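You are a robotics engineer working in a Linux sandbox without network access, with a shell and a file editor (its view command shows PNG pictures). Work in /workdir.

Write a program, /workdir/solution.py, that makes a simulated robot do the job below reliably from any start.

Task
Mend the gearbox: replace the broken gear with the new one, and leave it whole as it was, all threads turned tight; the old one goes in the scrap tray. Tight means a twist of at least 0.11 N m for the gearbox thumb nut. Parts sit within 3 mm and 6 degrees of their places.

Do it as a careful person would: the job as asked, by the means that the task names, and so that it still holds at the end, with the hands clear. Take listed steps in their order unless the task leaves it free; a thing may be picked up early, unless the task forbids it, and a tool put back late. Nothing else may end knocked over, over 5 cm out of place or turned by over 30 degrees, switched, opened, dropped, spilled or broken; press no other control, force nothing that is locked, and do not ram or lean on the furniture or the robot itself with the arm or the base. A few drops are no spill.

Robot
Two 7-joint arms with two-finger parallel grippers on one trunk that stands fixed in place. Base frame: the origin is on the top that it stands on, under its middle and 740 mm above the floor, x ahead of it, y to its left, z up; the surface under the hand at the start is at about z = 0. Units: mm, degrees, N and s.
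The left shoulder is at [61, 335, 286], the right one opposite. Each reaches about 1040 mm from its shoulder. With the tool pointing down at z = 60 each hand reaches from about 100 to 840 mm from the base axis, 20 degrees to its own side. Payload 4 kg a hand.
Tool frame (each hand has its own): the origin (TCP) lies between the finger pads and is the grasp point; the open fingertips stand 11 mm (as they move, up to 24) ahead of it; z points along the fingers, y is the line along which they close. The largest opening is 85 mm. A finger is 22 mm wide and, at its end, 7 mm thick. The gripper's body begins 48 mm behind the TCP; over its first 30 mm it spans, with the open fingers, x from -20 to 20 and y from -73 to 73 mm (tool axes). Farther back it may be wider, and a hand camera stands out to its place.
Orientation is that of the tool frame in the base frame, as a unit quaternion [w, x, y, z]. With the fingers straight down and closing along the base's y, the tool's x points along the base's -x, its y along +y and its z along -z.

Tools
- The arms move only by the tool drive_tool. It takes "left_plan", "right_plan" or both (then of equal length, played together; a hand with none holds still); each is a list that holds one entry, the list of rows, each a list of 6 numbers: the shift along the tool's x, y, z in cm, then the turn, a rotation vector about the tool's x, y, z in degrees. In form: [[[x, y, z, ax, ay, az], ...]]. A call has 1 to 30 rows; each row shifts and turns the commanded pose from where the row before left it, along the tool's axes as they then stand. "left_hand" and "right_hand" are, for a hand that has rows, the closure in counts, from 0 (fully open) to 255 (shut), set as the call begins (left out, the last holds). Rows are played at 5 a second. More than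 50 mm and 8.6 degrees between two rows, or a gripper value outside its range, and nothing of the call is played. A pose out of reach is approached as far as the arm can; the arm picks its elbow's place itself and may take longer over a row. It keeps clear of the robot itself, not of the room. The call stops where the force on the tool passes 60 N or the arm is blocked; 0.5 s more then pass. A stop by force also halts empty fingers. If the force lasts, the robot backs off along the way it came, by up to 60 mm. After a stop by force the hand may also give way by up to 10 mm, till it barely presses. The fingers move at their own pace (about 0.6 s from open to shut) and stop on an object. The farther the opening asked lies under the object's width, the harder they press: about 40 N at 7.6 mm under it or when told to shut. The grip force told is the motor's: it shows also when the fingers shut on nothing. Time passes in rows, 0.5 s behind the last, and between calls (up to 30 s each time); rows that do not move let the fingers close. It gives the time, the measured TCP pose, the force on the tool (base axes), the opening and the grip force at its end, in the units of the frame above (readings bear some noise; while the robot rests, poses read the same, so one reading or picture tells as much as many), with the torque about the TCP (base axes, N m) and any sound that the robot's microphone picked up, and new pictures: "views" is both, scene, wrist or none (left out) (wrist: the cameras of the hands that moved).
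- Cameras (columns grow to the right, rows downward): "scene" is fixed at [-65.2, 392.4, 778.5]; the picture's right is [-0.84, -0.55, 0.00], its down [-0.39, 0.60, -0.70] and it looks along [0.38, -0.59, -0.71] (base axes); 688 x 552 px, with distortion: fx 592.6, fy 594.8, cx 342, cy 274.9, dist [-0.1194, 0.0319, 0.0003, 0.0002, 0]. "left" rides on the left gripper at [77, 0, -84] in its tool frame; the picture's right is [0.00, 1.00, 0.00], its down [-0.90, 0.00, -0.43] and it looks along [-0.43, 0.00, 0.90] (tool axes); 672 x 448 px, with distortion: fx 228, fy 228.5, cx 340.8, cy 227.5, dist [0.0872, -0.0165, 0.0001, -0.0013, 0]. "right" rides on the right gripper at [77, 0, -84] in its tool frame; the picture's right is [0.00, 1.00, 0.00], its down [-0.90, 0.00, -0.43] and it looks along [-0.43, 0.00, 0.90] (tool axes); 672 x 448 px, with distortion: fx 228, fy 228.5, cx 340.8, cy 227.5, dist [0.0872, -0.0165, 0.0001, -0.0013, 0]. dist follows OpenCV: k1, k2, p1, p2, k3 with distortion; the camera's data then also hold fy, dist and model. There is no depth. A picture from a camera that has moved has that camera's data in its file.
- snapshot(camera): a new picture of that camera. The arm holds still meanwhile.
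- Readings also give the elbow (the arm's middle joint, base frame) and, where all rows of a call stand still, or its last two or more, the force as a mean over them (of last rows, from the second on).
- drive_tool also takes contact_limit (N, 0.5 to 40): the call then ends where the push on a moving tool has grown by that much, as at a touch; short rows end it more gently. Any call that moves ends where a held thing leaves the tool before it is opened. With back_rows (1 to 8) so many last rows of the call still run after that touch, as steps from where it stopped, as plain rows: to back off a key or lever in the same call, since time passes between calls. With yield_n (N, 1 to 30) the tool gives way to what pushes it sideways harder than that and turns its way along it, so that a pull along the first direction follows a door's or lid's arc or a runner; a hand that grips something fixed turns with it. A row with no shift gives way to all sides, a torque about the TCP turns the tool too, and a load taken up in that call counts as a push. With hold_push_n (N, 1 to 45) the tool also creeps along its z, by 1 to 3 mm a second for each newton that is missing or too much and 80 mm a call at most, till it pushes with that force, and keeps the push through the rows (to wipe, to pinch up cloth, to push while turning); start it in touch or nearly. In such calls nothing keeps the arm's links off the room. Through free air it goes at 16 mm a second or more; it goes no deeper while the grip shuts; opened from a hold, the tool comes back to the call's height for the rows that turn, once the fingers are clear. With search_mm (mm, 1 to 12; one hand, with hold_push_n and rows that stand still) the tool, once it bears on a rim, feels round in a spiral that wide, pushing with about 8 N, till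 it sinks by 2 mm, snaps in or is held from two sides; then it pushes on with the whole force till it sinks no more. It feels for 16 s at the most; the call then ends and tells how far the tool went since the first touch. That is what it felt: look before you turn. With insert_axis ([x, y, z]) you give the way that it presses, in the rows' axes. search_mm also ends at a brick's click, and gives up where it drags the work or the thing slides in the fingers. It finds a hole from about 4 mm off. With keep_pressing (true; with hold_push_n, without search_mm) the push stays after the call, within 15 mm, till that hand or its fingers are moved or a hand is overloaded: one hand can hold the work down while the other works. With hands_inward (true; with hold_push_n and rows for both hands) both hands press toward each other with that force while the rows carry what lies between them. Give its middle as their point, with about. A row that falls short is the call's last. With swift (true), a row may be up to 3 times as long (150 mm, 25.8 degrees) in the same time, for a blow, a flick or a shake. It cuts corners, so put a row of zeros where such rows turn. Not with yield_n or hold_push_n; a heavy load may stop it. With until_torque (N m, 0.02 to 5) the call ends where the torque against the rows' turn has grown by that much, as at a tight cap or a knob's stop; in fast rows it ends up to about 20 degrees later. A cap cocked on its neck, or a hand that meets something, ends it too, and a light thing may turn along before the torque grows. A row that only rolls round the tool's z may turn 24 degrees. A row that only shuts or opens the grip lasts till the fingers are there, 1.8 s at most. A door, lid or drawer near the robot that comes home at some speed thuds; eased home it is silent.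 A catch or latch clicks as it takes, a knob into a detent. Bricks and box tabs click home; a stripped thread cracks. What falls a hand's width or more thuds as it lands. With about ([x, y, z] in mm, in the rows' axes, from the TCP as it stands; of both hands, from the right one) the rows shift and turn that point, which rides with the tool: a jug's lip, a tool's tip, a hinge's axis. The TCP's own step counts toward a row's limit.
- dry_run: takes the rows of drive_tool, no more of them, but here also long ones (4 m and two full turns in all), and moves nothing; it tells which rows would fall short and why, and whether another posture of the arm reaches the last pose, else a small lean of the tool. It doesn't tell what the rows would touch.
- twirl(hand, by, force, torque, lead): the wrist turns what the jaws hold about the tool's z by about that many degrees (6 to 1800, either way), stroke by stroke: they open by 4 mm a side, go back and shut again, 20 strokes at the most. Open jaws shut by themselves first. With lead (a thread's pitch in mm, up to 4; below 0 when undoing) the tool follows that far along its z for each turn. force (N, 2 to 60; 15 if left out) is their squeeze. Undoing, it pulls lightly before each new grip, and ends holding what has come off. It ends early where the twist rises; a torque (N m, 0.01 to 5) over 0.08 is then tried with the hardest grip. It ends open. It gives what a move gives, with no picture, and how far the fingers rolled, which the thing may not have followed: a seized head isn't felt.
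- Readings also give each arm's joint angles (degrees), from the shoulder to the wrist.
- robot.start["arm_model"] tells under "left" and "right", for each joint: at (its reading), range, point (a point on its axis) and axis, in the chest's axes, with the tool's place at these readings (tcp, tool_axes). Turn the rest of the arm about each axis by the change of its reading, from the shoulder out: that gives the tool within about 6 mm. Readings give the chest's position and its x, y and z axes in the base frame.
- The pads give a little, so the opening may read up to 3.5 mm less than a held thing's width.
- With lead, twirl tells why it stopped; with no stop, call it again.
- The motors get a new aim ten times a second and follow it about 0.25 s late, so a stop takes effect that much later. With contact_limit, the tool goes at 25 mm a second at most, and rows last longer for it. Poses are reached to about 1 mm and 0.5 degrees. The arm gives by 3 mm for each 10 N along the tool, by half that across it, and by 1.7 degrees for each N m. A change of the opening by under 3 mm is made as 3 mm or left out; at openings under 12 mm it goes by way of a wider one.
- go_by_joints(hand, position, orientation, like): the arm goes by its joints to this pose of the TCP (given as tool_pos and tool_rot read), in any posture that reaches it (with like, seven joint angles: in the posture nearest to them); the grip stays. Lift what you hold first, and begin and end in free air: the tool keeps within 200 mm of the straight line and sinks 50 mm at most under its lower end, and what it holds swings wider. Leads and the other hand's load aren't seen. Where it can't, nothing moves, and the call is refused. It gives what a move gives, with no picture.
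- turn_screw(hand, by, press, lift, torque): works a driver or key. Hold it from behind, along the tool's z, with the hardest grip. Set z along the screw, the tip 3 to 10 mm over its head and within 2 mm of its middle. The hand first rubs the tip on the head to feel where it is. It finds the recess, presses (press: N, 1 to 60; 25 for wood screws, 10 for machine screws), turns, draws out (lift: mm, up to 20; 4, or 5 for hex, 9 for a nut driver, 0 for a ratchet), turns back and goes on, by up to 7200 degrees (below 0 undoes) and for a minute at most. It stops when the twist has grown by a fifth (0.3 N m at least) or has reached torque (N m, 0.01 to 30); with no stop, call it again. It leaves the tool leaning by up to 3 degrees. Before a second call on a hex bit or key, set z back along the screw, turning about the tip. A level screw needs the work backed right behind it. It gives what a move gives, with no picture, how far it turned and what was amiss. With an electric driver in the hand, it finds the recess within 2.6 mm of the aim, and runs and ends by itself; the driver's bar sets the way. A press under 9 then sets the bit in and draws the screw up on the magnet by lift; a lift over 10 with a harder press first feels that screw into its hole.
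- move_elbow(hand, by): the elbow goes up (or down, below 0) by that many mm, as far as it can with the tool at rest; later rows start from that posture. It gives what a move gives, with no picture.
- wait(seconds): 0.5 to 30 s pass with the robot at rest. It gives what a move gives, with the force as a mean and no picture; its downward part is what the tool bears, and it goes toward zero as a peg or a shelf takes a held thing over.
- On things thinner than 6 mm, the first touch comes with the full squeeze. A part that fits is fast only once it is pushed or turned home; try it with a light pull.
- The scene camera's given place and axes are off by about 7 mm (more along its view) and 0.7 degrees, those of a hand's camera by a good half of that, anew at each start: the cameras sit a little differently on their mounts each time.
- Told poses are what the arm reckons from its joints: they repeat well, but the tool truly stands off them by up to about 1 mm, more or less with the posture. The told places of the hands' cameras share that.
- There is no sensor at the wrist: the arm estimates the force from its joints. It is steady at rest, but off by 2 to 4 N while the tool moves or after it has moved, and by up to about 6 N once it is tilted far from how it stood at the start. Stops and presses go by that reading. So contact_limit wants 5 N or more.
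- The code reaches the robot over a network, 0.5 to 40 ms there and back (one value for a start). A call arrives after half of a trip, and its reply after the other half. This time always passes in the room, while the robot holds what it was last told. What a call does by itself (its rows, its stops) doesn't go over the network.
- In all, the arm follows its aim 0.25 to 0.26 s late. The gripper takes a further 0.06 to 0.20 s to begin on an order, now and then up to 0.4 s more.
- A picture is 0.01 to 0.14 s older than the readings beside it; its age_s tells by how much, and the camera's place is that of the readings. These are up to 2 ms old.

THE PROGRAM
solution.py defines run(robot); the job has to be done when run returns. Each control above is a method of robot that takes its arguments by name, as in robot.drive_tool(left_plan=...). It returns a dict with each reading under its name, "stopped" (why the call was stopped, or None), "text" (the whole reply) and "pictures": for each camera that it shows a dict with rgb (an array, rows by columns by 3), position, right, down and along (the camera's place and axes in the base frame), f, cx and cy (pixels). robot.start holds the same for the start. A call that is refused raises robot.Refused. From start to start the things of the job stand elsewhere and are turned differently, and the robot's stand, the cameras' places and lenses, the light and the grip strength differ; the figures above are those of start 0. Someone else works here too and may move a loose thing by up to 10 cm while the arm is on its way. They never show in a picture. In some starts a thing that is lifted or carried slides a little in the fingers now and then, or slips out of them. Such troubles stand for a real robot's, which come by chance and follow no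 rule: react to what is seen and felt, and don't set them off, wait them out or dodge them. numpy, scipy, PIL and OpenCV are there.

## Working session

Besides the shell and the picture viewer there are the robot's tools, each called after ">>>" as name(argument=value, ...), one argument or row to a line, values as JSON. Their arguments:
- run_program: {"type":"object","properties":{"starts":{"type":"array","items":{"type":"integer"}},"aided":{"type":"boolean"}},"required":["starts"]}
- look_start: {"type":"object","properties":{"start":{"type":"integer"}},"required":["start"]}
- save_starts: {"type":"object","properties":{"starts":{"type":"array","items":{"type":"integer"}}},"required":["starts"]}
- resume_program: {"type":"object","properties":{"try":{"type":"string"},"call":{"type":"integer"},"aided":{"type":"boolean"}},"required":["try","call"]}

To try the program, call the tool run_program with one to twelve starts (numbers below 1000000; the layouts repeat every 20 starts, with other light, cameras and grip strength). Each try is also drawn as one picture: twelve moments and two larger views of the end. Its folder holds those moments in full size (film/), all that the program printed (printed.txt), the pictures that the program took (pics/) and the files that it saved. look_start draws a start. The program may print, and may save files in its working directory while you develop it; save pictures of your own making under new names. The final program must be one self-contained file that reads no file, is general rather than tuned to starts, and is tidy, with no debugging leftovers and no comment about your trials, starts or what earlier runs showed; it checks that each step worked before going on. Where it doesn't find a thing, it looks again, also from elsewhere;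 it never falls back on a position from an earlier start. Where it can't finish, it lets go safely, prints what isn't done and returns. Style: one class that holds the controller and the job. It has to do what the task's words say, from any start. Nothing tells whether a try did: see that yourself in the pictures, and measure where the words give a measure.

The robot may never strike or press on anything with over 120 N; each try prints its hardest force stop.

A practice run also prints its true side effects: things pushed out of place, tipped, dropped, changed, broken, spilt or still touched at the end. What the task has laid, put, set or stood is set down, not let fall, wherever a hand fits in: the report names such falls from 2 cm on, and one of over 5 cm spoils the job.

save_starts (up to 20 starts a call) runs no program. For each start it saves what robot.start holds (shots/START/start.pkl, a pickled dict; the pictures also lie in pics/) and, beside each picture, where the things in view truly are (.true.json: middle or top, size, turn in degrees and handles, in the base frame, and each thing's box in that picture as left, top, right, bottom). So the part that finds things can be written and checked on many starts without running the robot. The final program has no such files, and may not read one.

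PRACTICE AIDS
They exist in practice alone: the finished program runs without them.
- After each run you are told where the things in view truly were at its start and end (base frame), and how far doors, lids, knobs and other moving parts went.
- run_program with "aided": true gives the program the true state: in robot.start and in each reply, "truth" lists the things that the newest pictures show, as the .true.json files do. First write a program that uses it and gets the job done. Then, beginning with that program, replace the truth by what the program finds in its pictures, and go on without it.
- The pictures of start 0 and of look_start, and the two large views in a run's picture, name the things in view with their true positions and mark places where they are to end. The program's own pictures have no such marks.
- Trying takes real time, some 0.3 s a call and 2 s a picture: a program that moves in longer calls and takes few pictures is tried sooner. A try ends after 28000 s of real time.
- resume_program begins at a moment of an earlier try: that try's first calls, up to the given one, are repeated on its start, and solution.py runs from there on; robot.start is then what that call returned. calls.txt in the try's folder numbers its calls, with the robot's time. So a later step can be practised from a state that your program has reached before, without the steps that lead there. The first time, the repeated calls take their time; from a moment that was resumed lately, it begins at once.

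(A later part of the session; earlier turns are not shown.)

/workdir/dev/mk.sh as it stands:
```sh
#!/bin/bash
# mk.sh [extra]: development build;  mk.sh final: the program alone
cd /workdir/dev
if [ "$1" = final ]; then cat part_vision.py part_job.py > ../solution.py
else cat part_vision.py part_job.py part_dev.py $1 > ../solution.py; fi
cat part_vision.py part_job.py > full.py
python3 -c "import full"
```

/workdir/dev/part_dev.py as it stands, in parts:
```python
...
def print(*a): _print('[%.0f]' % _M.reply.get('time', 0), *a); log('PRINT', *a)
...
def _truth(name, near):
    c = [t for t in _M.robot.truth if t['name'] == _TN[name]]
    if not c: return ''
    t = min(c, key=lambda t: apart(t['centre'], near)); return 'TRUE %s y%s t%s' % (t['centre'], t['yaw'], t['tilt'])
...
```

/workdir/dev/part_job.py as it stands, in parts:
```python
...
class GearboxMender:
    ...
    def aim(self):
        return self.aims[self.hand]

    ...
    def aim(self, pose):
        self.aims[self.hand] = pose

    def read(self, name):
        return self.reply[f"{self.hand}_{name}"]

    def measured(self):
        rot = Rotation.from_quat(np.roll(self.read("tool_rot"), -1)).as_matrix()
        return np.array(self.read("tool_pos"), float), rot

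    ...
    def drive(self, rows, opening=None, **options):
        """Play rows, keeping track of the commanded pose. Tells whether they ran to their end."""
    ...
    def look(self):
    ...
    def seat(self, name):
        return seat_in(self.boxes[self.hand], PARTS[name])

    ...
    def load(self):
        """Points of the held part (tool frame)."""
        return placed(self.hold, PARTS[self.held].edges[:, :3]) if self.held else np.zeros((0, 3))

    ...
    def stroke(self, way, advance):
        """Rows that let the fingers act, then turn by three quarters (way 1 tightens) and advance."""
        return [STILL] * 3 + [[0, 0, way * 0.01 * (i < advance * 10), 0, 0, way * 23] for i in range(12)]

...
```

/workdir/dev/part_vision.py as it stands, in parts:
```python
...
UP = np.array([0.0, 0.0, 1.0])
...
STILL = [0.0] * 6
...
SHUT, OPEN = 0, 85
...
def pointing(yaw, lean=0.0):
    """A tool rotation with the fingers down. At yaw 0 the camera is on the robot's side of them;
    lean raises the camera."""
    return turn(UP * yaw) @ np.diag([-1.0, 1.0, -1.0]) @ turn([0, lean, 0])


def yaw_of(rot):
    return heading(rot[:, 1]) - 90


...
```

```bash
cd /workdir/runs/023_start6; ls | grep -v "v_\|state"; awk '/===== mount far nut/,/===== mount handwheel/' log.txt | cut -c1-200 | grep -v "dry" | head -150
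```

```text
calls.txt
film
film.png
log.txt
pics
printed.txt
solution.py
===== mount far nut call 313
#316 487.0 move r 11 [ 379.6 -199.4  124.5] y-90.1 t0 F [-1.5 -0.1  0.1] w 85.1 {'right_hand': 0} 
#317 snap 39
   > spot far nut 0.69 [ 380.1 -199.3    6. ] h-0.0 t0 cpu 0.1
   > inspect far nut [ 380.1 -199.3    6. ] h-0.0 t0 TRUE [380.0, -198.0, 6.0] y-143.0 t0 cpu 0.2
#320 488.6 move r 4 [ 380.1 -199.4   72.3] y-104.8 t0 F [0.7 1.8 0.3] w 40.7 {'right_hand': 135} 
#321 489.9 touch r 4 [ 379.6 -199.8   56.3] y-104.7 t0 F [-1.5 -0.4 -1.8] w 40.7 {'contact_limit': 10} 
#322 snap 40
     fit pick_up 0.62 [ 380.6 -199.2    6. ] h-0.0 t0
#323 492.1 touch r 8 [ 380.2 -199.3   25.9] y-104.7 t0 F [-1.  -0.4 -3.5] w 40.7 {'contact_limit': 10} 
#324 493.9 settle r 6 [ 380.  -199.5   26.1] y-105.2 t0 F [ 0.9  0.4 -0.9] w 40.7  
#325 495.0 close_ r 1 [ 381.  -199.2   26.1] y-105.2 t0 F [-0.7  0.1  0.2] w 22.4 {'right_hand': 255} 
#327 496.7 move r 6 [ 380.3 -199.1   74.6] y-105.3 t0 F [-1.5 -1.  -1.3] w 22.4  
#328 500.5 move r 16 [387.7 -89.7 106.9] y12.1 t0 F [ 0.3 -1.2 -0.4] w 22.4  
#329 snap 41
     fit check_hold 0.60 [386.5 -90.6  87.3] h117.0 t0
   > check_hold far nut True [-0.3 -0.  20.1] lean 0.2 at [387.8 -89.6  86.8] TRUE [387.0, -89.0, 87.0] y-25.0 t1 cpu 0.1
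#330 501.3 move r 1 [387.8 -89.7 106.9] y12.1 t0 F [ 0.1 -0.2 -0.3] w 22.4  
#331 503.1 settle r 6 [387.5 -90.4 107.6] y12.1 t0 F [-0.3 -0.4 -2.1] w 22.4  
#332 504.9 touch r 9 [388.2 -89.6  93.7] y12.1 t0 F [-0.8  0.7  0. ] w 22.4 {'contact_limit': 7} row 7 (right hand): CONTACT; the 
#333 511.1 insert r 3 [389.2 -89.2  90.3] y12.3 t1 F [-0.5  0.7  1.7] w 22.4 {'hold_push_n': 8, 'search_mm': 5} row 3 (right hand): it sank and bears again, or is held from two sides; the com
#334 512.2 touch r 3 [389.2 -89.2  90.3] y12.3 t1 F [-0.6  0.6  1.7] w 22.4 {'contact_limit': 7} row 3 (right hand): CONTACT; the 
#335 517.0 screw_ r 16 [388.1 -88.8  89.5] y96.0 t1 F [-6.5 -0.8  1. ] w 22.0 {'right_hand': 204} 
#336 518.0 held_b r 2 [388.1 -88.7  89.6] y96.0 t1 F [-4.5  0.4 -8.2] w 22.0  
#337 518.7 held_b r 1 [388.1 -88.8  89.6] y96.0 t1 F [-4.9  0.3  0.5] w 22.0  
#338 523.5 screw_ r 15 [390.1 -89.   89.1] y12.4 t1 F [ 0.   1.2 -0.5] w 32.3 {'right_hand': 159} 
#339 524.2 move r 1 [388.  -90.4  89.7] y12.4 t0 F [ 0.4 -1.3 -0.2] w 32.3  
#340 525.9 settle r 6 [387.8 -90.2  89.4] y12.4 t0 F [ 0.5 -1.3 -2. ] w 32.3  
#341 530.9 screw_ r 15 [388.4 -89.6  89.3] y96.3 t0 F [-0.7  1.  -1.5] w 22.4 {'right_hand': 204} 
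#342 535.8 screw_ r 15 [388.6 -90.1  88.9] y12.4 t0 F [-1.7 -1.4 -1. ] w 32.3 {'right_hand': 159} 
#343 540.5 screw_ r 15 [388.2 -89.9  88.8] y96.2 t0 F [-0.6 -0.2  1.8] w 22.4 {'right_hand': 204} 
#344 545.4 screw_ r 15 [388.2 -90.5  88.3] y12.3 t0 F [-0.2 -1.8 -0.9] w 32.3 {'right_hand': 159} 
#345 550.4 screw_ r 15 [388.1 -89.7  88. ] y96.1 t0 F [-3.8  0.8 -0.7] w 22.4 {'right_hand': 204} 
#346 555.5 screw_ r 15 [388.1 -90.2  87.6] y12.5 t0 F [-1.1 -0.2 -2.5] w 32.3 {'right_hand': 159} 
#347 560.5 screw_ r 15 [388.3 -89.6  87.3] y95.8 t0 F [-3.3 -0.5 -1. ] w 22.0 {'right_hand': 204} 
#348 565.6 screw_ r 15 [388.5 -90.1  86.5] y12.6 t0 F [-1.7 -0.1  0.8] w 32.3 {'right_hand': 159} 
#349 570.6 screw_ r 15 [388.2 -89.4  86.3] y96.0 t0 F [-1.4  2.  -0.6] w 22.4 {'right_hand': 204} 
#350 575.6 screw_ r 15 [388.9 -90.3  86. ] y12.5 t0 F [ 0.2  1.5 -1.4] w 32.3 {'right_hand': 159} 
#351 580.6 screw_ r 15 [388.1 -89.   85.4] y96.0 t0 F [ 0.7  1.6 -0.6] w 22.4 {'right_hand': 204} 
#352 585.4 screw_ r 15 [389.1 -90.3  86.5] y12.4 t0 F [ 0.9 -0.5 -3. ] w 31.9 {'right_hand': 159} 
#353 590.1 screw_ r 15 [387.9 -90.4  87.4] y96.3 t0 F [-2.4 -2.6  1.6] w 22.0 {'right_hand': 204} 
#354 595.0 screw_ r 15 [388.1 -90.1  86.1] y12.4 t0 F [ 0.3  0.5 -0.4] w 32.3 {'right_hand': 159} 
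#355 596.1 twist r 3 [388.  -90.5  86. ] y12.3 t0 F [0.2 1.8 0.5] w 32.3 {'right_hand': 159} 
#368 606.3 twist r 3 [388.7 -89.9  85.6] y-23.5 t0 F [ 0.6  1.4 -3.2] w 22.4 {'right_hand': 255} 
#381 619.0 twist r 7 [388.3 -90.1  86.9] y12.3 t0 F [ 1.1 -0.1 -2.1] w 31.9 {'right_hand': 159} 
   > twist 0.069 cpu 0.1
#382 623.7 screw_ r 15 [388.4 -91.7  84.6] y95.9 t0 F [ 0.2 -5.2 -0.4] w 22.4 {'right_hand': 204} 
#383 629.0 screw_ r 15 [388.7 -90.5  85.8] y12.3 t0 F [ 0.3 -0.1 -1.9] w 32.3 {'right_hand': 159} 
#384 630.1 twist r 3 [388.7 -90.6  86.1] y12.0 t0 F [ 0.9 -0.7 -2.2] w 32.3 {'right_hand': 159} 
#397 640.3 twist r 3 [388.3 -89.7  86.7] y-23.5 t0 F [-0.2  2.7  1.6] w 22.0 {'right_hand': 255} 
#410 651.2 twist r 7 [388.  -90.4  86.5] y12.5 t0 F [ 2.  -0.5 -1.1] w 31.9 {'right_hand': 159} 
   > twist 0.130 cpu 0.1
#411 656.2 screw_ r 15 [388.7 -90.5  85. ] y96.3 t0 F [ 0.2 -1.5 -1.5] w 22.4 {'right_hand': 204} 
#412 661.2 screw_ r 15 [388.5 -90.3  86. ] y12.3 t0 F [ 0.1 -1.7 -1.3] w 32.3 {'right_hand': 159} 
#413 662.3 twist r 3 [388.  -90.7  86.2] y12.1 t0 F [-0.1 -1.2  0.1] w 32.3 {'right_hand': 159} 
#426 672.3 twist r 3 [388.  -89.5  86.8] y-23.4 t0 F [ 0.   0.1 -2.4] w 22.4 {'right_hand': 255} 
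#439 683.4 twist r 7 [389.  -90.4  86.2] y12.4 t0 F [-0.9  0.2 -1.1] w 31.9 {'right_hand': 159} 
   > twist 0.171 cpu 0.1
#440 684.3 releas r 1 [388.5 -90.5  86.2] y12.3 t0 F [ 0.4 -1.2 -1.1] w 39.9 {'right_hand': 135} 
#443 685.3 move r 2 [387.8 -90.5 109. ] y12.3 t0 F [-0.2  0.2 -1.5] w 39.9  
#444 688.6 move r 14 [387.9 -90.3 125.5] y-89.8 t0 F [ 1.6  1.  -1.3] w 84.7 {'right_hand': 0} 
#445 snap 42
     fit inspect 0.62 [387.9 -90.1  66. ] h89.6 t0
   > inspect far nut [387.9 -90.2  66. ] h89.7 t0 TRUE [388.0, -89.0, 66.0] y-39.0 t0 cpu 0.2
===== mount near nut call 445
#448 692.4 move r 14 [439.9 175.5 125.5] y-89.8 t0 F [-1.  -0.4 -2.7] w 84.7 {'right_hand': 0} 
#449 snap 43
   > spot near nut 0.67 [440.6 175.6   6. ] h0.0 t0 cpu 0.1
   > inspect near nut [440.6 175.6   6. ] h0.0 t0 TRUE [440.0, 177.0, 6.0] y-153.0 t0 cpu 0.2
#452 694.0 move r 4 [440.6 175.   73. ] y-90.0 t0 F [-0.6 -0.5 -1.3] w 40.3 {'right_hand': 135} 
#453 695.3 touch r 4 [441.3 175.4  56.9] y-90.0 t0 F [ 0.9  0.6 -1.3] w 40.3 {'contact_limit': 10} 
#454 snap 44
     fit pick_up 0.74 [440.3 175.8   6. ] h0.0 t0
#455 697.5 touch r 8 [440.6 175.5  26.2] y-90.0 t0 F [ 1.6  0.6 -1.5] w 40.3 {'contact_limit': 10} 
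#456 699.3 settle r 6 [440.4 175.7  26.9] y-90.0 t0 F [-0.3 -1.4 -1.3] w 40.3  
#457 700.2 close_ r 1 [440.5 175.8  27. ] y-90.0 t0 F [ 0.1 -1.1 -0.9] w 22.4 {'right_hand': 255} 
#459 702.3 move r 7 [440.5 175.4  76.1] y-90.0 t0 F [-1.  -0.3 -0.4] w 22.4  
#460 706.0 move r 16 [389.1  87.4 108.7] y27.7 t0 F [-0.1 -0.4  0.7] w 22.4  
#461 snap 45
     fit check_hold 0.59 [389.5  86.7  86.3] h117.8 t1
   > check_hold near nut True [-0.2 -0.  21. ] lean 0.3 at [389.3  87.5  87.7] TRUE [388.0, 87.0, 88.0] y-35.0 t1 cpu 0.1
#462 706.9 move r 1 [388.9  87.6 108.4] y27.5 t0 F [-0.1 -0.3  0.6] w 22.4  
#463 708.6 settle r 6 [388.6  87.  108.3] y27.9 t0 F [ 0.6 -0.5 -1.7] w 22.4  
#464 711.0 touch r 9 [389.3  88.6  91.6] y28.0 t0 F [ 2.1 -0.5 -2.1] w 22.4 {'contact_limit': 7} row 9 (right hand): CONTACT; the 
#465 716.1 screw_ r 16 [388.5  89.2  91.6] y111.8 t0 F [-1.9  1.8  1.4] w 22.4 {'right_hand': 204} 
#466 717.0 held_b r 2 [388.4  89.2  91.6] y111.6 t0 F [ 0.3  4.3 -8.7] w 22.4  
#467 717.7 held_b r 1 [388.4  89.2  91.6] y111.5 t0 F [-2.3  1.8  2.2] w 22.4  
#468 723.2 screw_ r 15 [389.6  87.1  89.8] y27.9 t0 F [-0.4  0.4 -1.1] w 31.9 {'right_hand': 159} 
#469 723.9 move r 1 [389.   87.5  89.6] y27.5 t0 F [-0.5  0.  -1. ] w 31.9  
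#470 725.6 settle r 6 [389.4  87.   90.1] y27.7 t0 F [0.4 0.7 0.1] w 31.9  
#471 730.9 screw_ r 15 [388.4  88.4  90.1] y111.3 t1 F [-1.6  2.4 -1.2] w 22.4 {'right_hand': 204} 
#472 736.1 screw_ r 15 [389.4  87.1  88.7] y27.8 t0 F [-0.1  0.5 -2.5] w 32.3 {'right_hand': 159} 
#473 741.4 screw_ r 15 [388.4  88.5  89.5] y111.6 t0 F [-1.4  2.1 -0.4] w 22.4 {'right_hand': 204} 
#474 746.6 screw_ r 15 [389.1  87.2  88.6] y28.1 t0 F [-0.3 -0.3 -1.4] w 32.3 {'right_hand': 159} 
#475 751.8 screw_ r 15 [388.1  88.4  88.6] y111.5 t1 F [-3.5  1.5  0.5] w 22.0 {'right_hand': 204} 
#476 757.1 screw_ r 15 [389.4  87.6  87.6] y27.9 t0 F [-0.3 -0.2 -1.1] w 32.3 {'right_hand': 159} 
#477 762.3 screw_ r 15 [388.7  87.8  87.7] y111.5 t0 F [-4.2  1.3  0.1] w 22.4 {'right_hand': 204} 
#478 767.8 screw_ r 15 [389.5  87.4  87. ] y28.0 t0 F [-1.5  0.4 -3.8] w 32.3 {'right_hand': 159} 
#479 772.8 screw_ r 15 [388.7  87.9  86.6] y111.5 t0 F [-3.4  1.9 -0.1] w 22.4 {'right_hand': 204} 
#480 778.0 screw_ r 15 [389.   87.3  86.1] y27.9 t0 F [-0.3 -0.1 -1.3] w 31.5 {'right_hand': 159} 
#481 783.4 screw_ r 15 [388.4  88.7  86.5] y111.3 t1 F [-1.9  2.3 -2.6] w 22.4 {'right_hand': 204} 
#482 788.5 screw_ r 15 [388.9  87.6  86.7] y28.0 t0 F [-0.1 -1.6 -1.9] w 32.3 {'right_hand': 159} 
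#483 794.3 screw_ r 15 [389.2  86.7  87.3] y111.8 t0 F [-0.7 -2.3  2.9] w 22.4 {'right_hand': 204} 
#484 799.5 screw_ r 15 [388.9  87.6  85.9] y27.7 t0 F [-1.2 -1.4 -2.9] w 32.3 {'right_hand': 159} 
#485 800.6 twist r 3 [388.6  87.7  85.9] y27.5 t0 F [-0.6 -1.4 -2.3] w 32.3 {'right_hand': 159} 
#498 810.6 twist r 3 [389.2  88.3  86.9] y-8.3 t0 F [ 1.1  4.6 -0.8] w 22.4 {'right_hand': 255} 
#511 822.0 twist r 7 [389.1  87.   86.5] y27.8 t0 F [-1.3  1.1 -2. ] w 31.9 {'right_hand': 159} 
   > twist 0.010 cpu 0.1
#512 827.4 screw_ r 15 [389.1  86.4  87.7] y111.6 t0 F [-3.1 -1.8  1.2] w 22.4 {'right_hand': 204} 
#513 833.0 screw_ r 15 [388.7  87.8  87.1] y27.9 t0 F [-1.1  0.7 -3.4] w 32.3 {'right_hand': 159} 
#514 834.1 twist r 3 [388.7  87.5  86.7] y27.7 t0 F [ 0.8  1.3 -1.8] w 32.3 {'right_hand': 159} 
#527 844.1 twist r 3 [389.1  88.   85.9] y-8.1 t0 F [ 0.8  3.7 -1.8] w 22.4 {'right_hand': 255} 
#540 855.1 twist r 7 [389.7  87.3  86.2] y28.2 t0 F [ 1.4  1.  -1.4] w 31.9 {'right_hand': 159} 
   > twist 0.070 cpu 0.0
#541 860.4 screw_ r 15 [389.2  86.5  87.7] y111.6 t0 F [-2.2 -2.1  0.1] w 22.4 {'right_hand': 204} 
#542 865.6 screw_ r 15 [388.8  87.7  86.6] y28.1 t0 F [-0.2 -0.8 -2.7] w 31.5 {'right_hand': 159} 
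#543 866.7 twist r 3 [388.6  87.6  86.5] y27.9 t0 F [ 0.4 -1.1 -2.9] w 31.5 {'right_hand': 159} 
#556 876.9 twist r 3 [389.1  88.2  87. ] y-8.1 t1 F [ 0.7  2.9 -1.1] w 22.4 {'right_hand': 255} 
#569 888.4 twist r 7 [388.8  87.1  85.8] y27.8 t0 F [ 0.5 -0.7 -1.9] w 31.9 {'right_hand': 159} 
   > twist 0.131 cpu 0.1
#570 893.6 screw_ r 15 [389.2  86.6  87.8] y111.8 t0 F [-1.7 -0.3  2.1] w 22.4 {'right_hand': 204} 
#571 898.9 screw_ r 15 [389.4  88.   86.8] y28.0 t0 F [ 1.8  0.4 -0.7] w 31.5 {'right_hand': 159} 
#572 900.0 twist r 3 [389.2  87.8  86.4] y27.7 t0 F [ 1.1  0.1 -1.5] w 31.5 {'right_hand': 159} 
#585 910.0 twist r 3 [389.4  88.3  86.1] y-8.3 t0 F [ 0.3  0.2 -1.5] w 22.0 {'right_hand': 255} 
#598 921.1 twist r 7 [389.3  87.7  86.5] y27.8 t0 F [ 0.  -0.1 -2.4] w 31.9 {'right_hand': 159} 
   > twist 0.378 cpu 0.1
#599 922.1 releas r 1 [389.   87.3  86.3] y27.8 t0 F [ 2.  -1.5 -2. ] w 39.9 {'right_hand': 135} 
#602 923.1 move r 2 [388.5  86.9 109. ] y27.8 t0 F [-1.2 -0.1 -1.6] w 39.9  
#603 926.8 move r 16 [389.   87.6 124.7] y-90.0 t0 F [ 0.6 -0.4 -1.7] w 84.7 {'right_hand': 0} 
#604 snap 46
     fit inspect 0.60 [388.9  87.6  66.7] h89.7 t0
   > inspect near nut [389.   87.6  66. ] h89.7 t0 TRUE [388.0, 89.0, 66.0] y-66.0 t0 cpu 0.2
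===== mount handwheel call 604
```

```bash
cd /workdir/runs; for r in 023_start0 023_start2 023_start9; do echo $r; grep "twist\b.*cpu\|inspect.*nut.* 66" $r/log.txt | cut -c1-150; done; sed -n 1,60p 023_start6/printed.txt; tail -30 023_start6/calls.txt | cut -c1-200
```

```text
023_start0
   > inspect near nut [337.4  87.6  66. ] h89.8 t0 TRUE [338.0, 89.0, 66.0] y-90.0 t0 cpu 0.1
   > inspect far nut [336.8 -90.2  66. ] h89.8 t0 TRUE [338.0, -89.0, 66.0] y-90.0 t0 cpu 0.1
   > twist 0.243 cpu 0.1
   > inspect far nut [336.8 -90.2  66. ] h89.8 t0 TRUE [338.0, -89.0, 66.0] y-52.0 t0 cpu 0.2
   > twist 0.208 cpu 0.1
   > inspect near nut [337.4  87.6  66. ] h89.8 t0 TRUE [338.0, 89.0, 66.0] y-48.0 t0 cpu 0.2
023_start2
   > inspect near nut [388.4  38.9  66. ] h90.1 t0 TRUE [388.0, 39.0, 66.0] y-90.0 t0 cpu 0.1
   > inspect far nut [ 388.7 -138.9   66. ] h90.1 t0 TRUE [388.0, -139.0, 66.0] y-90.0 t0 cpu 0.1
   > twist 0.439 cpu 0.1
   > inspect far nut [ 388.7 -138.9   66. ] h90.1 t0 TRUE [388.0, -139.0, 66.0] y-50.0 t0 cpu 0.2
   > twist 0.346 cpu 0.1
   > inspect near nut [388.4  38.9  66. ] h90.1 t0 TRUE [388.0, 39.0, 66.0] y-64.0 t0 cpu 0.2
023_start9
   > inspect near nut [338.6  89.4  66. ] h89.9 t0 TRUE [338.0, 89.0, 66.0] y-90.0 t0 cpu 0.1
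   > inspect far nut [338.3 -88.4  66. ] h89.9 t0 TRUE [338.0, -89.0, 66.0] y-90.0 t0 cpu 0.1
   > twist 0.271 cpu 0.1
   > inspect far nut [338.3 -88.4  66. ] h89.9 t0 TRUE [338.0, -89.0, 66.0] y-62.0 t0 cpu 0.2
   > twist 0.241 cpu 0.0
   > inspect near nut [338.6  89.4  66. ] h89.9 t0 TRUE [338.0, 89.0, 66.0] y-38.0 t0 cpu 0.1
[960] The gearbox is mended and the broken gear is in the scrap tray.
611 930.4 s drive_tool
612 931.5 s drive_tool
613 931.5 s snapshot
614 933.7 s drive_tool
615 935.5 s drive_tool
616 937.1 s drive_tool
617 937.1 s dry_run
618 939.0 s drive_tool
619 941.4 s drive_tool
620 941.4 s snapshot
621 942.3 s drive_tool
622 944.0 s drive_tool
623 946.8 s drive_tool
624 947.7 s drive_tool
625 947.7 s dry_run
626 948.6 s drive_tool
627 950.0 s drive_tool
628 952.4 s drive_tool
629 954.9 s drive_tool
630 957.4 s drive_tool
631 958.1 s drive_tool
632 958.2 s dry_run
633 958.2 s dry_run
634 958.9 s drive_tool
635 960.1 s drive_tool
636 960.2 s snapshot
637 961.0 s drive_tool
638 962.9 s drive_tool
639 962.9 s dry_run
640 968.6 s drive_tool
```

```bash
cd /workdir; for r in 004 005 006 007 008 009 010 011 012 013; do echo "== $r"; wc -l runs/${r}_start0/printed.txt; head -c 600 runs/${r}_start0/printed.txt; done
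```

```text
== 004
65 runs/004_start0/printed.txt
go 3.7 l [299.6 379.7 330.2] yaw -0.1 e [-0.4 -0.3  0.2] [-0.3 -0.1 -0.1] F [-0.2, -1.1, 1.7] T [0.25, 0.06, -0.09] w 85.3 0.2 
go 6.6 r [ 338.1 -100.   250.6] yaw -90.1 e [0.1 0.  0.6] [-0.2 -0.  -0.1] F [0.8, -0.3, -0.1] T [0.15, 0.18, -0.01] w 85.3 0.1 
[1.3, 16.6, -48.3, 104.2, 13.7, 65.4, 35.7]
go 8.8 r [337.8  37.8 130.8] yaw -89.8 e [-0.2 -0.2  0.8] [-0.2 -0.   0.2] F [-0.4, 0.0, -1.3] T [0.08, -0.06, -0.04] w 85.3 0.1 
{'stopped': None, 'text': 'every row is in reach', 'every row is in reach': '', 'truth': [{'name': 'steel pinion', 'centre': [338.0, 38.0, 49.0], 'size': [18.0, 18.0, 55== 005
38 runs/005_start0/printed.txt
twirl 166.6 r [337.6  88.2  88.9] yaw -90.6 e [ 0.2 -0.6  2.2] [ 0.3  0.6 -0.6] F [1.0, 1.2, -0.7] T [-0.06, 0.24, 0.15] w 34.6 0.1 
    TEXT fingers rolled: -720.0
    TEXT strokes: 6
    TRUTH gearbox thumb nut [338.0, 89.0, 68.0] 89.0 0
    TRUTH gearbox thumb nut [338.0, -89.0, 66.0] -90.0 0
twirl 237.1 r [337.8  89.   90.8] yaw -90.9 e [0.2 0.8 1.9] [ 0.2  0.6 -0.2] F [0.1, 0.2, -0.4] T [0.06, 0.16, -0.04] w 34.6 0.1 
    TEXT fingers rolled: -720.0
    TEXT strokes: 6
    TRUTH gearbox thumb nut [338.0, 89.0, 70.0] 86.0 0
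    TRUTH gearbox thumb nut [338.0, -89.0, 66.0] -90.0 0
twirl 295== 006
75 runs/006_start0/printed.txt
raw 388.7 r [337.5 -88.5  88.5] yaw -109.9 e [0.2 0.  0.4] [-0.1  0.1 -0.2] F [0.2, 1.6, -1.0] T [-0.26, 0.1, 0.08] w 34.6 0.1 
jgo 389.9 r [337.7 -88.9  87.7] yaw -120.1 e [ 0.2  0.1 -0.3] [-0.1  0.1 -0.1] F [0.8, 0.9, -0.8] T [-0.01, 0.25, 0.03] w 34.6 0.1 
turn 394.0 r [337.4 -89.8  88.7] yaw 80.0 e [-0.1 -0.8 -2.3] [0.  0.2 0. ] F [-5.3, -1.4, -7.3] T [-0.34, 0.17, -0.01] w 22.3 23.1 
[-5.8, 68.0, -89.3, 117.4, 70.4, 79.5, 150.4]
back 397.5 r [337.5 -88.8  88.5] yaw -120.0 e [ 0.   0.2 -0. ] [0.1 0.1 0. ] F [0.1, 0.9, -0.9] T [-0.12, 0.08, -0.02] w 32.4 0.1 
turn 401.4 r [337.3 -90.2  89.3== 007
90 runs/007_start0/printed.txt
jgo 497.8 r [337.8 -38.6 100.1] yaw -90.2 e [-0.2 -0.6  0.1] [ 0.1  0.2 -0.2] F [0.6, 1.6, -0.4] T [-0.23, 0.1, 0.04] w 85.3 0.0 
grip 499.1 r [337.6 -38.6 100.1] yaw -90.2 e [-0.4 -0.6  0.1] [ 0.1  0.2 -0.2] F [0.7, 1.6, -0.3] T [-0.23, 0.12, 0.05] w 25.6 0.0 
go 500.2 r [337.9 -38.3  72.7] yaw -90.2 e [-0.1 -0.3 -0.3] [ 0.1  0.2 -0.2] F [0.4, 0.7, -0.1] T [-0.21, 0.24, 0.04] w 25.6 0.1 
dith 502.4 r [338.3 -38.   71.9] yaw -89.8 e [ 0.3  0.  -1.1] [0.  0.2 0.2] F [0.7, 0.4, 0.6] T [-0.01, 0.2, 0.01] w 25.6 0.1 
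grip 503.3 r [337.8 -38.3  72.7] yaw -89.8 e [-0.2 -0.3 -0.3] [0.  0.2 0.2] F [-0== 008
75 runs/008_start0/printed.txt
go 560.3 r [338.6   0.3 123.7] yaw -89.8 e [ 1.   0.6 -1.3] [ 0.  -0.2  0.1] F [-0.3, 1.2, -3.2] T [-0.16, 0.1, -0.02] w 14.0 39.8 
OFFSET 1.5 0
jgo 561.0 r [338.8  -0.7 121.5] yaw -89.8 e [-0.1 -0.3 -0.5] [0.2 0.  0.2] F [-0.2, 1.3, -2.8] T [-0.2, 0.08, 0.01] w 14.0 40.1 
dith 563.1 r [338.7  -0.2 121.7] yaw -90.0 e [-0.2  0.2 -0.3] [-0.2  0.  -0. ] F [0.6, 1.4, -2.5] T [-0.21, 0.1, 0.16] w 14.0 39.7 
go 567.2 r [337.6  -0.3  72.3] yaw -90.0 e [-1.3  0.1  2.3] [-0.1  0.1 -0. ] F [-2.8, -1.1, 5.1] T [-0.33, 0.14, -0.05] w 14.0 39.5 
    TRUTH new gear [338.0, 0.0, 40.0] -40.0 1
go 570.0 r [339== 009
45 runs/009_start0/printed.txt
grip 668.6 r [336.9   0.9  74.3] yaw -90.2 e [ 0.   0.  -0.1] [ 0.  -0.  -0.2] F [-0.6, 1.9, -0.3] T [-0.21, -0.08, 0.06] w 56.5 0.0 
go 669.5 r [337.9   0.4 110.2] yaw -90.2 e [ 1.  -0.5  0.2] [ 0.1  0.1 -0.2] F [0.4, 1.1, 0.3] T [-0.2, 0.13, -0.08] w 56.5 0.0 
    TRUTH green top plate [338.0, 0.0, 55.0] -90.0 0
jgo 671.1 r [239.9  60.2 100.2] yaw -90.0 e [-0.4  0.2  0.2] [-0.1 -0.2 -0. ] F [-0.1, 0.7, 0.1] T [-0.06, 0.03, 0.0] w 56.9 0.0 
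grip 672.2 r [240.   60.2 100.2] yaw -90.0 e [-0.3  0.2  0.2] [-0.1 -0.2 -0. ] F [0.0, 0.6, 0.2] T [-0.05, 0.04, -0.01] w 33.5 0.1 
go 674.4 r [239.7  59.== 010
43 runs/010_start0/printed.txt
raw 740.6 r [337.   88.5  85.6] yaw 0.2 e [ 0.4 -0.3  0.1] [0.3 0.3 0.1] F [0.7, 0.4, -1.8] T [-0.07, 0.14, -0.04] w 32.8 0.1 
jgo 741.4 r [337.2  89.4  85.2] yaw 0.1 e [-0.4  0.7 -0.3] [ 0.1 -0.1  0.1] F [0.4, 0.9, -2.3] T [-0.25, 0.06, -0.04] w 32.8 0.1 
twirl 810.1 r [337.4  88.5  84. ] yaw 140.8 e [-0.2 -0.2 -1.5] [  0.1   0.1 140.8] F [0.3, 1.2, -1.2] T [-0.21, 0.1, 0.02] w 32.8 0.1 
    TEXT fingers rolled: 759.0
    TEXT strokes: 8
    TRUTH gearbox thumb nut [338.0, 89.0, 67.0] 167.0 0
twirl 873.2 r [337.2  88.5  84.2] yaw -59.3 e [-0.2  0.   0.2] [  0.3   0.2 159.8] F [0.1, 2.8, 0.7] == 011
31 runs/011_start0/printed.txt
grip 904.4 r [337.3  88.9  84.9] yaw -68.2 e [ 0.   0.  -0.1] [ 0.  -0.  -0.5] F [-0.3, 0.8, -0.2] T [-0.13, 0.01, -0.05] w 32.0 0.1 
jgo 908.1 r [337.5  89.3  84.8] yaw 0.1 e [ 0.   0.7 -0.2] [-0.1  0.   0.1] F [1.0, 1.4, 0.9] T [-0.17, 0.2, -0.02] w 32.0 0.1 
cw grip
[[-13.06  39.38   0.28  39.85]
 [-36.68  25.75   0.38  39.74]
 [-60.69  20.38   0.33  39.81]
 [-84.89  17.75   0.25  39.8 ]]
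ccw free
[[-82.61  17.    -0.04   0.05]
 [-58.54  17.    -0.03   0.03]
 [-34.59  17.    -0.07   0.14]
 [-10.61  17.    -0.02   0.06]]
cw free
[[-13.41  17.     0.03   0.04]
 [-37.52  17.     0.     0.05]
 == 012
103 runs/012_start0/printed.txt
grip 904.4 r [337.3  88.8  84.9] yaw -68.1 e [ 0.   0.  -0.1] [ 0.  -0.  -0.5] F [-0.2, 0.7, -0.3] T [-0.11, 0.02, -0.05] w 33.8 0.1 
go 905.1 r [337.2  88.6 111.1] yaw -68.1 e [-0.1 -0.2  1.1] [ 0.  -0.  -0.5] F [0.5, 2.0, -1.9] T [-0.27, 0.15, -0.14] w 33.8 0.0 
go 906.4 r [239.3  11.4 110.9] yaw -90.3 e [-0.7  0.4  0.9] [ 0.2 -0.1 -0.3] F [0.4, 2.2, -1.1] T [-0.26, 0.14, 0.01] w 33.8 0.0 
jgo 907.2 r [239.5  11.2  99.8] yaw -89.8 e [ 0.   0.2 -0.2] [0.2 0.  0.2] F [-0.5, 2.6, -0.9] T [-0.39, -0.01, 0.06] w 33.8 0.0 
go 909.4 r [239.4  11.1  24.8] yaw -89.8 e [-0.1  0.1 -0.7] [0.  0.  0.2] F== 013
76 runs/013_start0/printed.txt
    TRUTH red handwheel [339.0, 38.0, 75.0] -120.0 0
jgo 1069.8 r [337.7  37.3 114.7] yaw -90.2 e [ 0.1 -0.7 -0.3] [-0.1 -0.1 -0.2] F [-1.1, 0.7, 0.3] T [-0.09, -0.13, 0.02] w 59.8 0.1 
grip 1070.9 r [337.9  37.9 115.7] yaw -90.2 e [ 0.3 -0.1  0.7] [ 0.  -0.2 -0.2] F [-0.1, 0.6, -0.2] T [-0.03, 0.05, -0.05] w 0.0 32.5 
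    TRUTH red handwheel [339.0, 38.0, 75.0] -120.0 0
go 1073.0 r [337.6  37.6 104.8] yaw -90.2 e [ 0.  -0.4  9.8] [-0.1 -0.1 -0.2] F [0.4, 0.3, 0.4] T [0.04, 0.13, 0.07] w 0.0 30.7 stopped in row 8 (right hand): the force on the tool changed
push 1074.2 r [337.7  37.8 104.7] yaw
```

```bash
cd /workdir; grep -l "twirl" dev/*.py; grep -n "twist\|tight" runs/0*/printed.txt | cut -c1-260 | head -70
```

```text
dev/a1.py
dev/base.py
dev/e3.py
dev/e4.py
dev/e8.py
dev/e9.py
runs/010_start0/printed.txt:7:twirl 873.2 r [337.2  88.5  84.2] yaw -59.3 e [-0.2  0.   0.2] [  0.3   0.2 159.8] F [0.1, 2.8, 0.7] T [-0.4, 0.08, -0.03] w 32.8 0.1 the twist at the wrist rose to the torque asked for
runs/010_start0/printed.txt:14:twist 879.4 r [337.5  88.7  85.2] yaw -1.4 e [-0.1  0.  -0.3] [-0.2 -0.1  0.1] F [2.2, 1.3, -1.3] T [-0.05, 0.31, 0.05] w 22.3 39.6 
runs/010_start0/printed.txt:16:twist 880.6 r [337.4  88.7  85.2] yaw -2.7 e [-0.2  0.  -0.3] [-0.2  0.   0.3] F [0.7, 1.2, -0.3] T [-0.29, 0.3, 0.08] w 22.3 39.7 
runs/010_start0/printed.txt:17:twist 881.7 r [337.5  88.7  85.2] yaw -4.2 e [-0.1  0.  -0.3] [-0.2 -0.1  0.3] F [1.0, 2.9, -1.2] T [-0.4, 0.25, 0.04] w 22.3 39.6 
runs/010_start0/printed.txt:18:twist 882.8 r [337.6  88.7  85.2] yaw -5.8 e [ 0.   0.  -0.3] [-0.2 -0.1  0.2] F [0.9, 2.6, -1.3] T [-0.32, 0.11, 0.02] w 22.3 39.4 
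runs/010_start0/printed.txt:20:twist 883.9 r [337.6  88.7  85.1] yaw -7.3 e [ 0.   0.  -0.4] [-0.2  0.   0.2] F [1.3, 1.9, -1.3] T [-0.01, 0.25, 0.18] w 22.3 39.5 
runs/010_start0/printed.txt:21:twist 885.1 r [337.6  88.7  85.1] yaw -8.7 e [ 0.   0.  -0.4] [-0.2  0.   0.3] F [2.0, 2.2, -1.0] T [-0.46, 0.31, 0.01] w 22.0 39.6 
runs/010_start0/printed.txt:22:twist 886.2 r [337.5  88.7  85.1] yaw -10.1 e [-0.1  0.  -0.4] [-0.3  0.   0.4] F [1.7, 2.4, -0.3] T [-0.47, 0.48, -0.01] w 22.0 39.6 
runs/010_start0/printed.txt:24:twist 887.3 r [337.3  88.7  85.1] yaw -11.8 e [-0.3  0.  -0.4] [-0.3  0.1  0.2] F [1.7, -0.1, 0.3] T [0.02, 0.37, 0.12] w 22.3 40.5 
runs/010_start0/printed.txt:25:twist 888.4 r [337.4  88.7  85.1] yaw -13.1 e [-0.2  0.  -0.4] [-0.3 -0.2  0.4] F [0.0, -1.4, 0.2] T [-0.1, 0.33, 0.12] w 22.3 39.6 
runs/010_start0/printed.txt:26:twist 889.5 r [337.6  88.5  85.1] yaw -14.6 e [ 0.  -0.2 -0.4] [-0.1  0.   0.4] F [2.1, 1.1, -0.7] T [-0.08, 0.31, 0.18] w 22.3 39.7 
runs/010_start0/printed.txt:28:twist 890.7 r [337.7  88.5  85.1] yaw -16.2 e [ 0.1 -0.2 -0.4] [-0.1  0.   0.3] F [2.0, 2.5, -1.0] T [-0.26, 0.32, 0.13] w 22.3 40.3 
runs/010_start0/printed.txt:29:twist 891.8 r [337.6  88.5  85.1] yaw -17.5 e [ 0.  -0.2 -0.4] [-0.2  0.   0.5] F [0.9, 2.7, -1.1] T [-0.2, 0.04, 0.03] w 22.3 40.1 
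runs/010_start0/printed.txt:30:twist 892.9 r [337.4  88.6  85. ] yaw -22.8 e [-0.2 -0.1 -0.5] [-0.2  0.2  0.2] F [0.2, 1.1, -1.4] T [-0.03, 0.04, 0.08] w 22.3 40.0 
runs/010_start0/printed.txt:32:twist 894.0 r [337.7  88.4  85. ] yaw -27.8 e [ 0.1 -0.3 -0.5] [-0.  -0.1  0.2] F [-0.4, 1.2, -0.3] T [0.0, -0.01, 0.17] w 22.3 39.9 
runs/010_start0/printed.txt:33:twist 895.1 r [337.3  88.6  85. ] yaw -32.5 e [-0.3 -0.1 -0.5] [-0.1 -0.1  0.5] F [-1.5, 1.0, 0.6] T [-0.25, 0.06, 0.13] w 22.0 39.5 
runs/010_start0/printed.txt:34:twist 896.3 r [337.9  88.2  85. ] yaw -37.7 e [ 0.3 -0.5 -0.5] [-0.2  0.1  0.3] F [0.2, -0.2, -0.5] T [-0.29, 0.13, 0.11] w 22.3 40.1 
runs/010_start0/printed.txt:36:twist 897.8 r [337.3  88.6  84.9] yaw -42.8 e [-0.3 -0.1 -0.6] [-0.1  0.   0.2] F [-1.6, -0.7, -1.9] T [-0.03, -0.12, 0.2] w 22.3 40.2 
runs/010_start0/printed.txt:37:twist 898.9 r [337.5  88.5  84.9] yaw -47.6 e [-0.1 -0.2 -0.6] [-0.2  0.2  0.4] F [-1.7, -1.3, -1.4] T [-0.32, 0.07, 0.21] w 22.3 39.7 
runs/010_start0/printed.txt:38:twist 900.0 r [337.5  88.4  85. ] yaw -52.8 e [-0.1 -0.3 -0.5] [-0.1  0.1  0.2] F [-2.5, 0.7, -1.0] T [-0.44, 0.13, 0.07] w 22.3 39.3 
runs/010_start0/printed.txt:40:twist 901.2 r [337.3  88.7  85. ] yaw -58.0 e [-0.3  0.  -0.5] [-0.3  0.2  0. ] F [-3.0, -1.5, -0.2] T [-0.03, -0.17, 0.2] w 22.0 40.4 
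runs/010_start0/printed.txt:41:twist 902.4 r [337.1  89.   85. ] yaw -62.5 e [-0.5  0.3 -0.5] [-0.1 -0.1  0.5] F [-0.3, 1.4, -0.2] T [-0.05, -0.04, 0.31] w 22.3 39.8 
runs/010_start0/printed.txt:42:twist 903.5 r [337.3  88.7  85. ] yaw -67.7 e [-0.3  0.  -0.5] [-0.2 -0.   0.3] F [0.2, 0.8, -0.3] T [-0.2, 0.18, -0.04] w 22.3 39.7 
runs/014_start17/printed.txt:282: 570.6 twirl    r [288.3  87.9  83.8] yaw 116.5 e [ 0.3 -0.2  0. ] [   0.5    0.3 -150.9] F [0.6, 0.8, -0.1] Tz 0.05 w 33.9 0.1 j [  18 -111] the twist at the wrist rose to the torque asked for
runs/014_start17/printed.txt:321: 675.0 twirl    r [287.9 -89.6  83.9] yaw 110.4 e [ 0.5 -0.7 -2.6] [-0.   0.1 87.7] F [-0.2, 2.4, 0.3] Tz -0.01 w 32.8 0.0 j [   6 -110] the twist at the wrist rose to the torque asked for
runs/014_start2/printed.txt:276: 537.9 twirl    r [388.7  39.1  84.1] yaw 158.3 e [ 0.5 -0.3  0. ] [ -0.1  -0.2 -45.8] F [-0.4, -0.9, 1.8] Tz 0.02 w 34.1 0.1 j [  8 -64] the twist at the wrist rose to the torque asked for
runs/014_start2/printed.txt:342: 759.9 twirl    r [ 387.7 -138.4   83.9] yaw 160.9 e [-0.2  0.1  0.3] [ -0.4  -0.2 -18.3] F [-0.2, -0.1, 1.4] Tz 0.06 w 33.6 0.0 j [ 32 -23] the twist at the wrist rose to the torque asked for
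```

```bash
cd /workdir; cat > dev/x1.py <<'EOF'

def _load(m, path):
    m.__dict__.update(pickle.load(open(path, 'rb')))
    m.aim = m.measured()
def _yaw(m, name):
    m.look(); return _truth(name, m.aim[0])
def _dev(m):
    _load(m, '/workdir/runs/023_start6/state_mount_far_nut.pkl')
    m.aim = (m.seat('far nut')[0] + UP * 20.3, pointing(yaw_of(m.aim[1])))
    print(_yaw(m, 'far nut'))
    for rep in range(4):
        for opening in (32, SHUT):
            m.drive([STILL] * 3, opening)
            t = []
            for _ in range(12):
                m.drive([[0, 0, 0, 0, 0, 3]]); t.append(m.read('wrist_torque')[2])
            print(opening, np.round(t, 2).tolist(), '%.3f' % np.mean(t[3:]), m.read('gripper_force'), _yaw(m, 'far nut'))
        t = []
        for _ in range(3):
            m.drive([STILL] * 6); t.append(m.read('wrist_torque')[2])
        print('rest shut', t, m.reply['text'])
        m.drive([STILL] * 3, 32); t = []
        for _ in range(3):
            m.drive([STILL] * 6); t.append(m.read('wrist_torque')[2])
        print('rest open', t, _yaw(m, 'far nut'))
        m.drive([[0, 0, 0, 0, 0, -18]] * 4, 32)
        if rep == 1:
            m.drive(m.stroke(1, 0), 17); m.drive(m.stroke(-1, 0), 32)
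            print('stroke', _yaw(m, 'far nut'))
EOF
dev/mk.sh x1.py; sed -n 350,357p runs/023_start6/calls.txt
```

```text
350 575.6 s drive_tool
351 580.6 s drive_tool
352 585.4 s drive_tool
353 590.1 s drive_tool
354 595.0 s drive_tool
355 596.1 s drive_tool
356 596.9 s drive_tool
357 597.6 s drive_tool
```

>>> resume_program(
  try="023_start6",
  call=354,
  aided=true,
)

```text
start 6: the program ran to its end; ended at 741 s after 152 calls; force stops 0; side effects: none; picture: runs/024_start6/film.png
truly, at the start (base frame, mm): new gear middle [131.0, 141.0, 18.0], turned 118.0 degrees; yellow gear middle [388.0, -38.0, 40.0], turned -90.0 degrees; green top plate middle [388.0, 0.0, 55.0], turned -90.0 degrees; gearbox thumb nut middle [388.0, 89.0, 66.0], turned -90.0 degrees; gearbox thumb nut middle [388.0, -89.0, 66.0], turned -90.0 degrees; red handwheel middle [388.0, 38.0, 74.0], turned -90.0 degrees; broken gear middle [388.0, 0.0, 40.0], turned -90.0 degrees; scrap tray top [279.0, -171.0, 4.0], turned -109.0 degrees; brass pole middle [478.0, 299.0, 47.0], turned -90.0 degrees; leaflet middle [602.0, -51.0, 133.0], turned -100.0 degrees; brass pole middle [478.0, 337.0, 47.0], turned -90.0 degrees; brass pole middle [478.0, 375.0, 47.0], turned -90.0 degrees; white horse middle [408.0, 344.0, 22.0], turned -97.0 degrees; brass pole middle [478.0, 413.0, 47.0], turned -90.0 degrees; pole block middle [478.0, 375.0, 7.0], turned -90.0 degrees; white horse middle [353.0, 339.0, 22.0], turned -87.0 degrees
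truly, at the end (base frame, mm): steel pinion middle [388.0, 38.0, 49.0], turned -102.0 degrees; new gear middle [388.0, 0.0, 40.0], turned 118.0 degrees; yellow gear middle [388.0, -38.0, 40.0], turned -90.0 degrees; green top plate middle [388.0, 0.0, 55.0], turned -90.0 degrees; gearbox thumb nut middle [440.0, 177.0, 6.0], turned -153.0 degrees; gearbox thumb nut middle [388.0, -89.0, 66.0], turned -39.0 degrees; red handwheel middle [357.0, 201.0, 11.0], turned -90.0 degrees; broken gear middle [279.0, -171.0, 22.0], turned -90.0 degrees; scrap tray top [279.0, -171.0, 4.0], turned -109.0 degrees; scrap tray middle [279.0, -171.0, 12.0], turned -109.0 degrees; leaflet middle [602.0, -51.0, 133.0], turned -100.0 degrees; brass pole middle [478.0, 451.0, 47.0], turned -90.0 degrees; brass pole middle [478.0, 413.0, 47.0], turned -90.0 degrees; brass pole middle [478.0, 375.0, 47.0], turned -90.0 degrees; white horse middle [403.0, 444.0, 22.0], turned -86.0 degrees; brass pole middle [478.0, 337.0, 47.0], turned -90.0 degrees
, -89.0, 66.0] y-33.0 t0
[672] stroke TRUE [388.0, -89.0, 66.0] y-35.0 t0
[682] 32 [-0.13, -0.08, -0.1, -0.01, 0.08, -0.08, -0.06, -0.09, -0.14, -0.2, -0.25, -0.19] -0.104 0.1 TRUE [388.0, -89.0, 66.0] y-35.0 t0
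[693] 0 [0.1, 0.25, 0.17, 0.11, 0.03, 0.19, 0.12, 0.05, 0.17, 0.31, 0.18, 0.16] 0.147 40.6 TRUE [388.0, -89.0, 66.0] y-38.0 t0
[698] rest shut [0.07, 0.08, 0.04] time: 698.0
left_tool_pos: [449.9, 439.9, 380.1]
left_tool_rot: [0.0, -0.707, 0.708, 0.0]
left_ft_force: [1.6, 0.1, 0.1]
left_mean force: [1.6, 0.16, 0.12]
left_wrist_torque: [-0.17, 0.26, 0.04]
left_grip_width: 85.1
left_gripper_force: 0.1
left_joint angles: [-39.6, 15.1, -32.4, 78.0, 8.0, 89.2, 98.1]
left_elbow: [138.0, 403.0, 692.9]
right_tool_pos: [388.8, -90.1, 85.8]
right_tool_rot: [0.001, 0.498, 0.867, 0.0]
right_ft_force: [0.1, -0.7, -1.4]
right_mean force: [0.4, -0.24, -1.39]
right_wrist_torque: [0.17, 0.07, 0.04]
right_grip_width: 22.4
right_gripper_force: 40.5
right_joint angles: [3.2, 42.1, -49.8, 110.6, 43.4, 48.3, 43.5]
right_elbow: [338.1, -322.1, 601.0]
right joints allow a turn about the tool's z of: [320.0, -150.0]
chest position: [-0.1, -0.1, 285.7]
chest axes: [[1.0, 0.0, 0.0], [0.0, 1.0, 0.0], [0.0, 0.0, 1.0]]
[706] rest open [0.02, 0.02, 0.02] TRUE [388.0, -89.0, 66.0] y-38.0 t0
[717] 32 [-0.02, -0.06, -0.06, -0.03, -0.15, 0.01, 0.07, 0.1, 0.04, -0.01, 0.01, 0.12] 0.018 0.1 TRUE [388.0, -89.0, 66.0] y-38.0 t0
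[727] 0 [0.37, 0.42, 0.3, 0.26, 0.13, 0.16, 0.17, 0.19, 0.26, 0.26, 0.17, 0.32] 0.213 40.2 TRUE [388.0, -89.0, 66.0] y-39.0 t0
[732] rest shut [0.22, 0.02, 0.15] time: 732.3
left_tool_pos: [449.9, 439.9, 380.1]
left_tool_rot: [0.0, -0.707, 0.708, 0.0]
left_ft_force: [1.6, 0.3, 0.0]
left_mean force: [1.56, 0.34, 0.09]
left_wrist_torque: [-0.18, 0.28, 0.04]
left_grip_width: 85.1
left_gripper_force: 0.2
left_joint angles: [-39.6, 15.1, -32.4, 78.0, 8.0, 89.2, 98.1]
left_elbow: [138.0, 403.0, 692.9]
right_tool_pos: [388.6, -90.3, 85.7]
right_tool_rot: [0.001, 0.496, 0.868, 0.003]
right_ft_force: [0.5, 0.2, -2.3]
right_mean force: [0.73, 0.4, -1.79]
right_wrist_torque: [0.24, -0.03, 0.15]
right_grip_width: 22.4
right_gripper_force: 40.4
right_joint angles: [-5.6, 54.3, -70.1, 110.6, 59.8, 62.1, 29.5]
right_elbow: [395.9, -373.1, 536.0]
right joints allow a turn about the tool's z of: [320.0, -160.0]
chest position: [-0.1, -0.1, 285.7]
chest axes: [[1.0, 0.0, 0.0], [0.0, 1.0, 0.0], [0.0, 0.0, 1.0]]
[739] rest open [0.03, 0.04, 0.05] TRUE [388.0, -89.0, 66.0] y-39.0 t0
```

```bash
cd /workdir; grep "^\[" runs/024_start6/printed.txt | cut -c1-200
```

```text
[595] TRUE [388.0, -89.0, 66.0] y-26.0 t0
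[605] 32 [-0.21, -0.14, -0.18, -0.12, -0.08, 0.06, 0.14, -0.03, -0.08, -0.03, -0.05, -0.05] -0.027 0.0 TRUE [388.0, -89.0, 66.0] y-26.0 t0
[615] 0 [0.09, 0.1, 0.1, 0.08, 0.07, 0.08, 0.05, 0.04, 0.12, 0.12, 0.04, 0.05] 0.072 41.0 TRUE [388.0, -89.0, 66.0] y-30.0 t0
[620] rest shut [-0.07, -0.05, -0.28] time: 620.4
[627] rest open [-0.1, -0.11, -0.11] TRUE [388.0, -89.0, 66.0] y-30.0 t0
[638] 32 [-0.11, 0.01, 0.0, 0.04, -0.04, 0.01, 0.01, 0.01, -0.01, 0.0, -0.08, 0.02] -0.004 0.0 TRUE [388.0, -89.0, 66.0] y-30.0 t0
[648] 0 [0.28, 0.2, 0.1, -0.03, -0.02, -0.07, 0.05, 0.1, 0.11, 0.1, 0.08, 0.09] 0.046 40.9 TRUE [388.0, -89.0, 66.0] y-33.0 t0
[654] rest shut [-0.17, 0.07, -0.14] time: 653.6
[660] rest open [-0.04, -0.05, -0.05] TRUE [388.0, -89.0, 66.0] y-33.0 t0
[672] stroke TRUE [388.0, -89.0, 66.0] y-35.0 t0
[682] 32 [-0.13, -0.08, -0.1, -0.01, 0.08, -0.08, -0.06, -0.09, -0.14, -0.2, -0.25, -0.19] -0.104 0.1 TRUE [388.0, -89.0, 66.0] y-35.0 t0
[693] 0 [0.1, 0.25, 0.17, 0.11, 0.03, 0.19, 0.12, 0.05, 0.17, 0.31, 0.18, 0.16] 0.147 40.6 TRUE [388.0, -89.0, 66.0] y-38.0 t0
[698] rest shut [0.07, 0.08, 0.04] time: 698.0
[706] rest open [0.02, 0.02, 0.02] TRUE [388.0, -89.0, 66.0] y-38.0 t0
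[717] 32 [-0.02, -0.06, -0.06, -0.03, -0.15, 0.01, 0.07, 0.1, 0.04, -0.01, 0.01, 0.12] 0.018 0.1 TRUE [388.0, -89.0, 66.0] y-38.0 t0
[727] 0 [0.37, 0.42, 0.3, 0.26, 0.13, 0.16, 0.17, 0.19, 0.26, 0.26, 0.17, 0.32] 0.213 40.2 TRUE [388.0, -89.0, 66.0] y-39.0 t0
[732] rest shut [0.22, 0.02, 0.15] time: 732.3
[739] rest open [0.03, 0.04, 0.05] TRUE [388.0, -89.0, 66.0] y-39.0 t0
```

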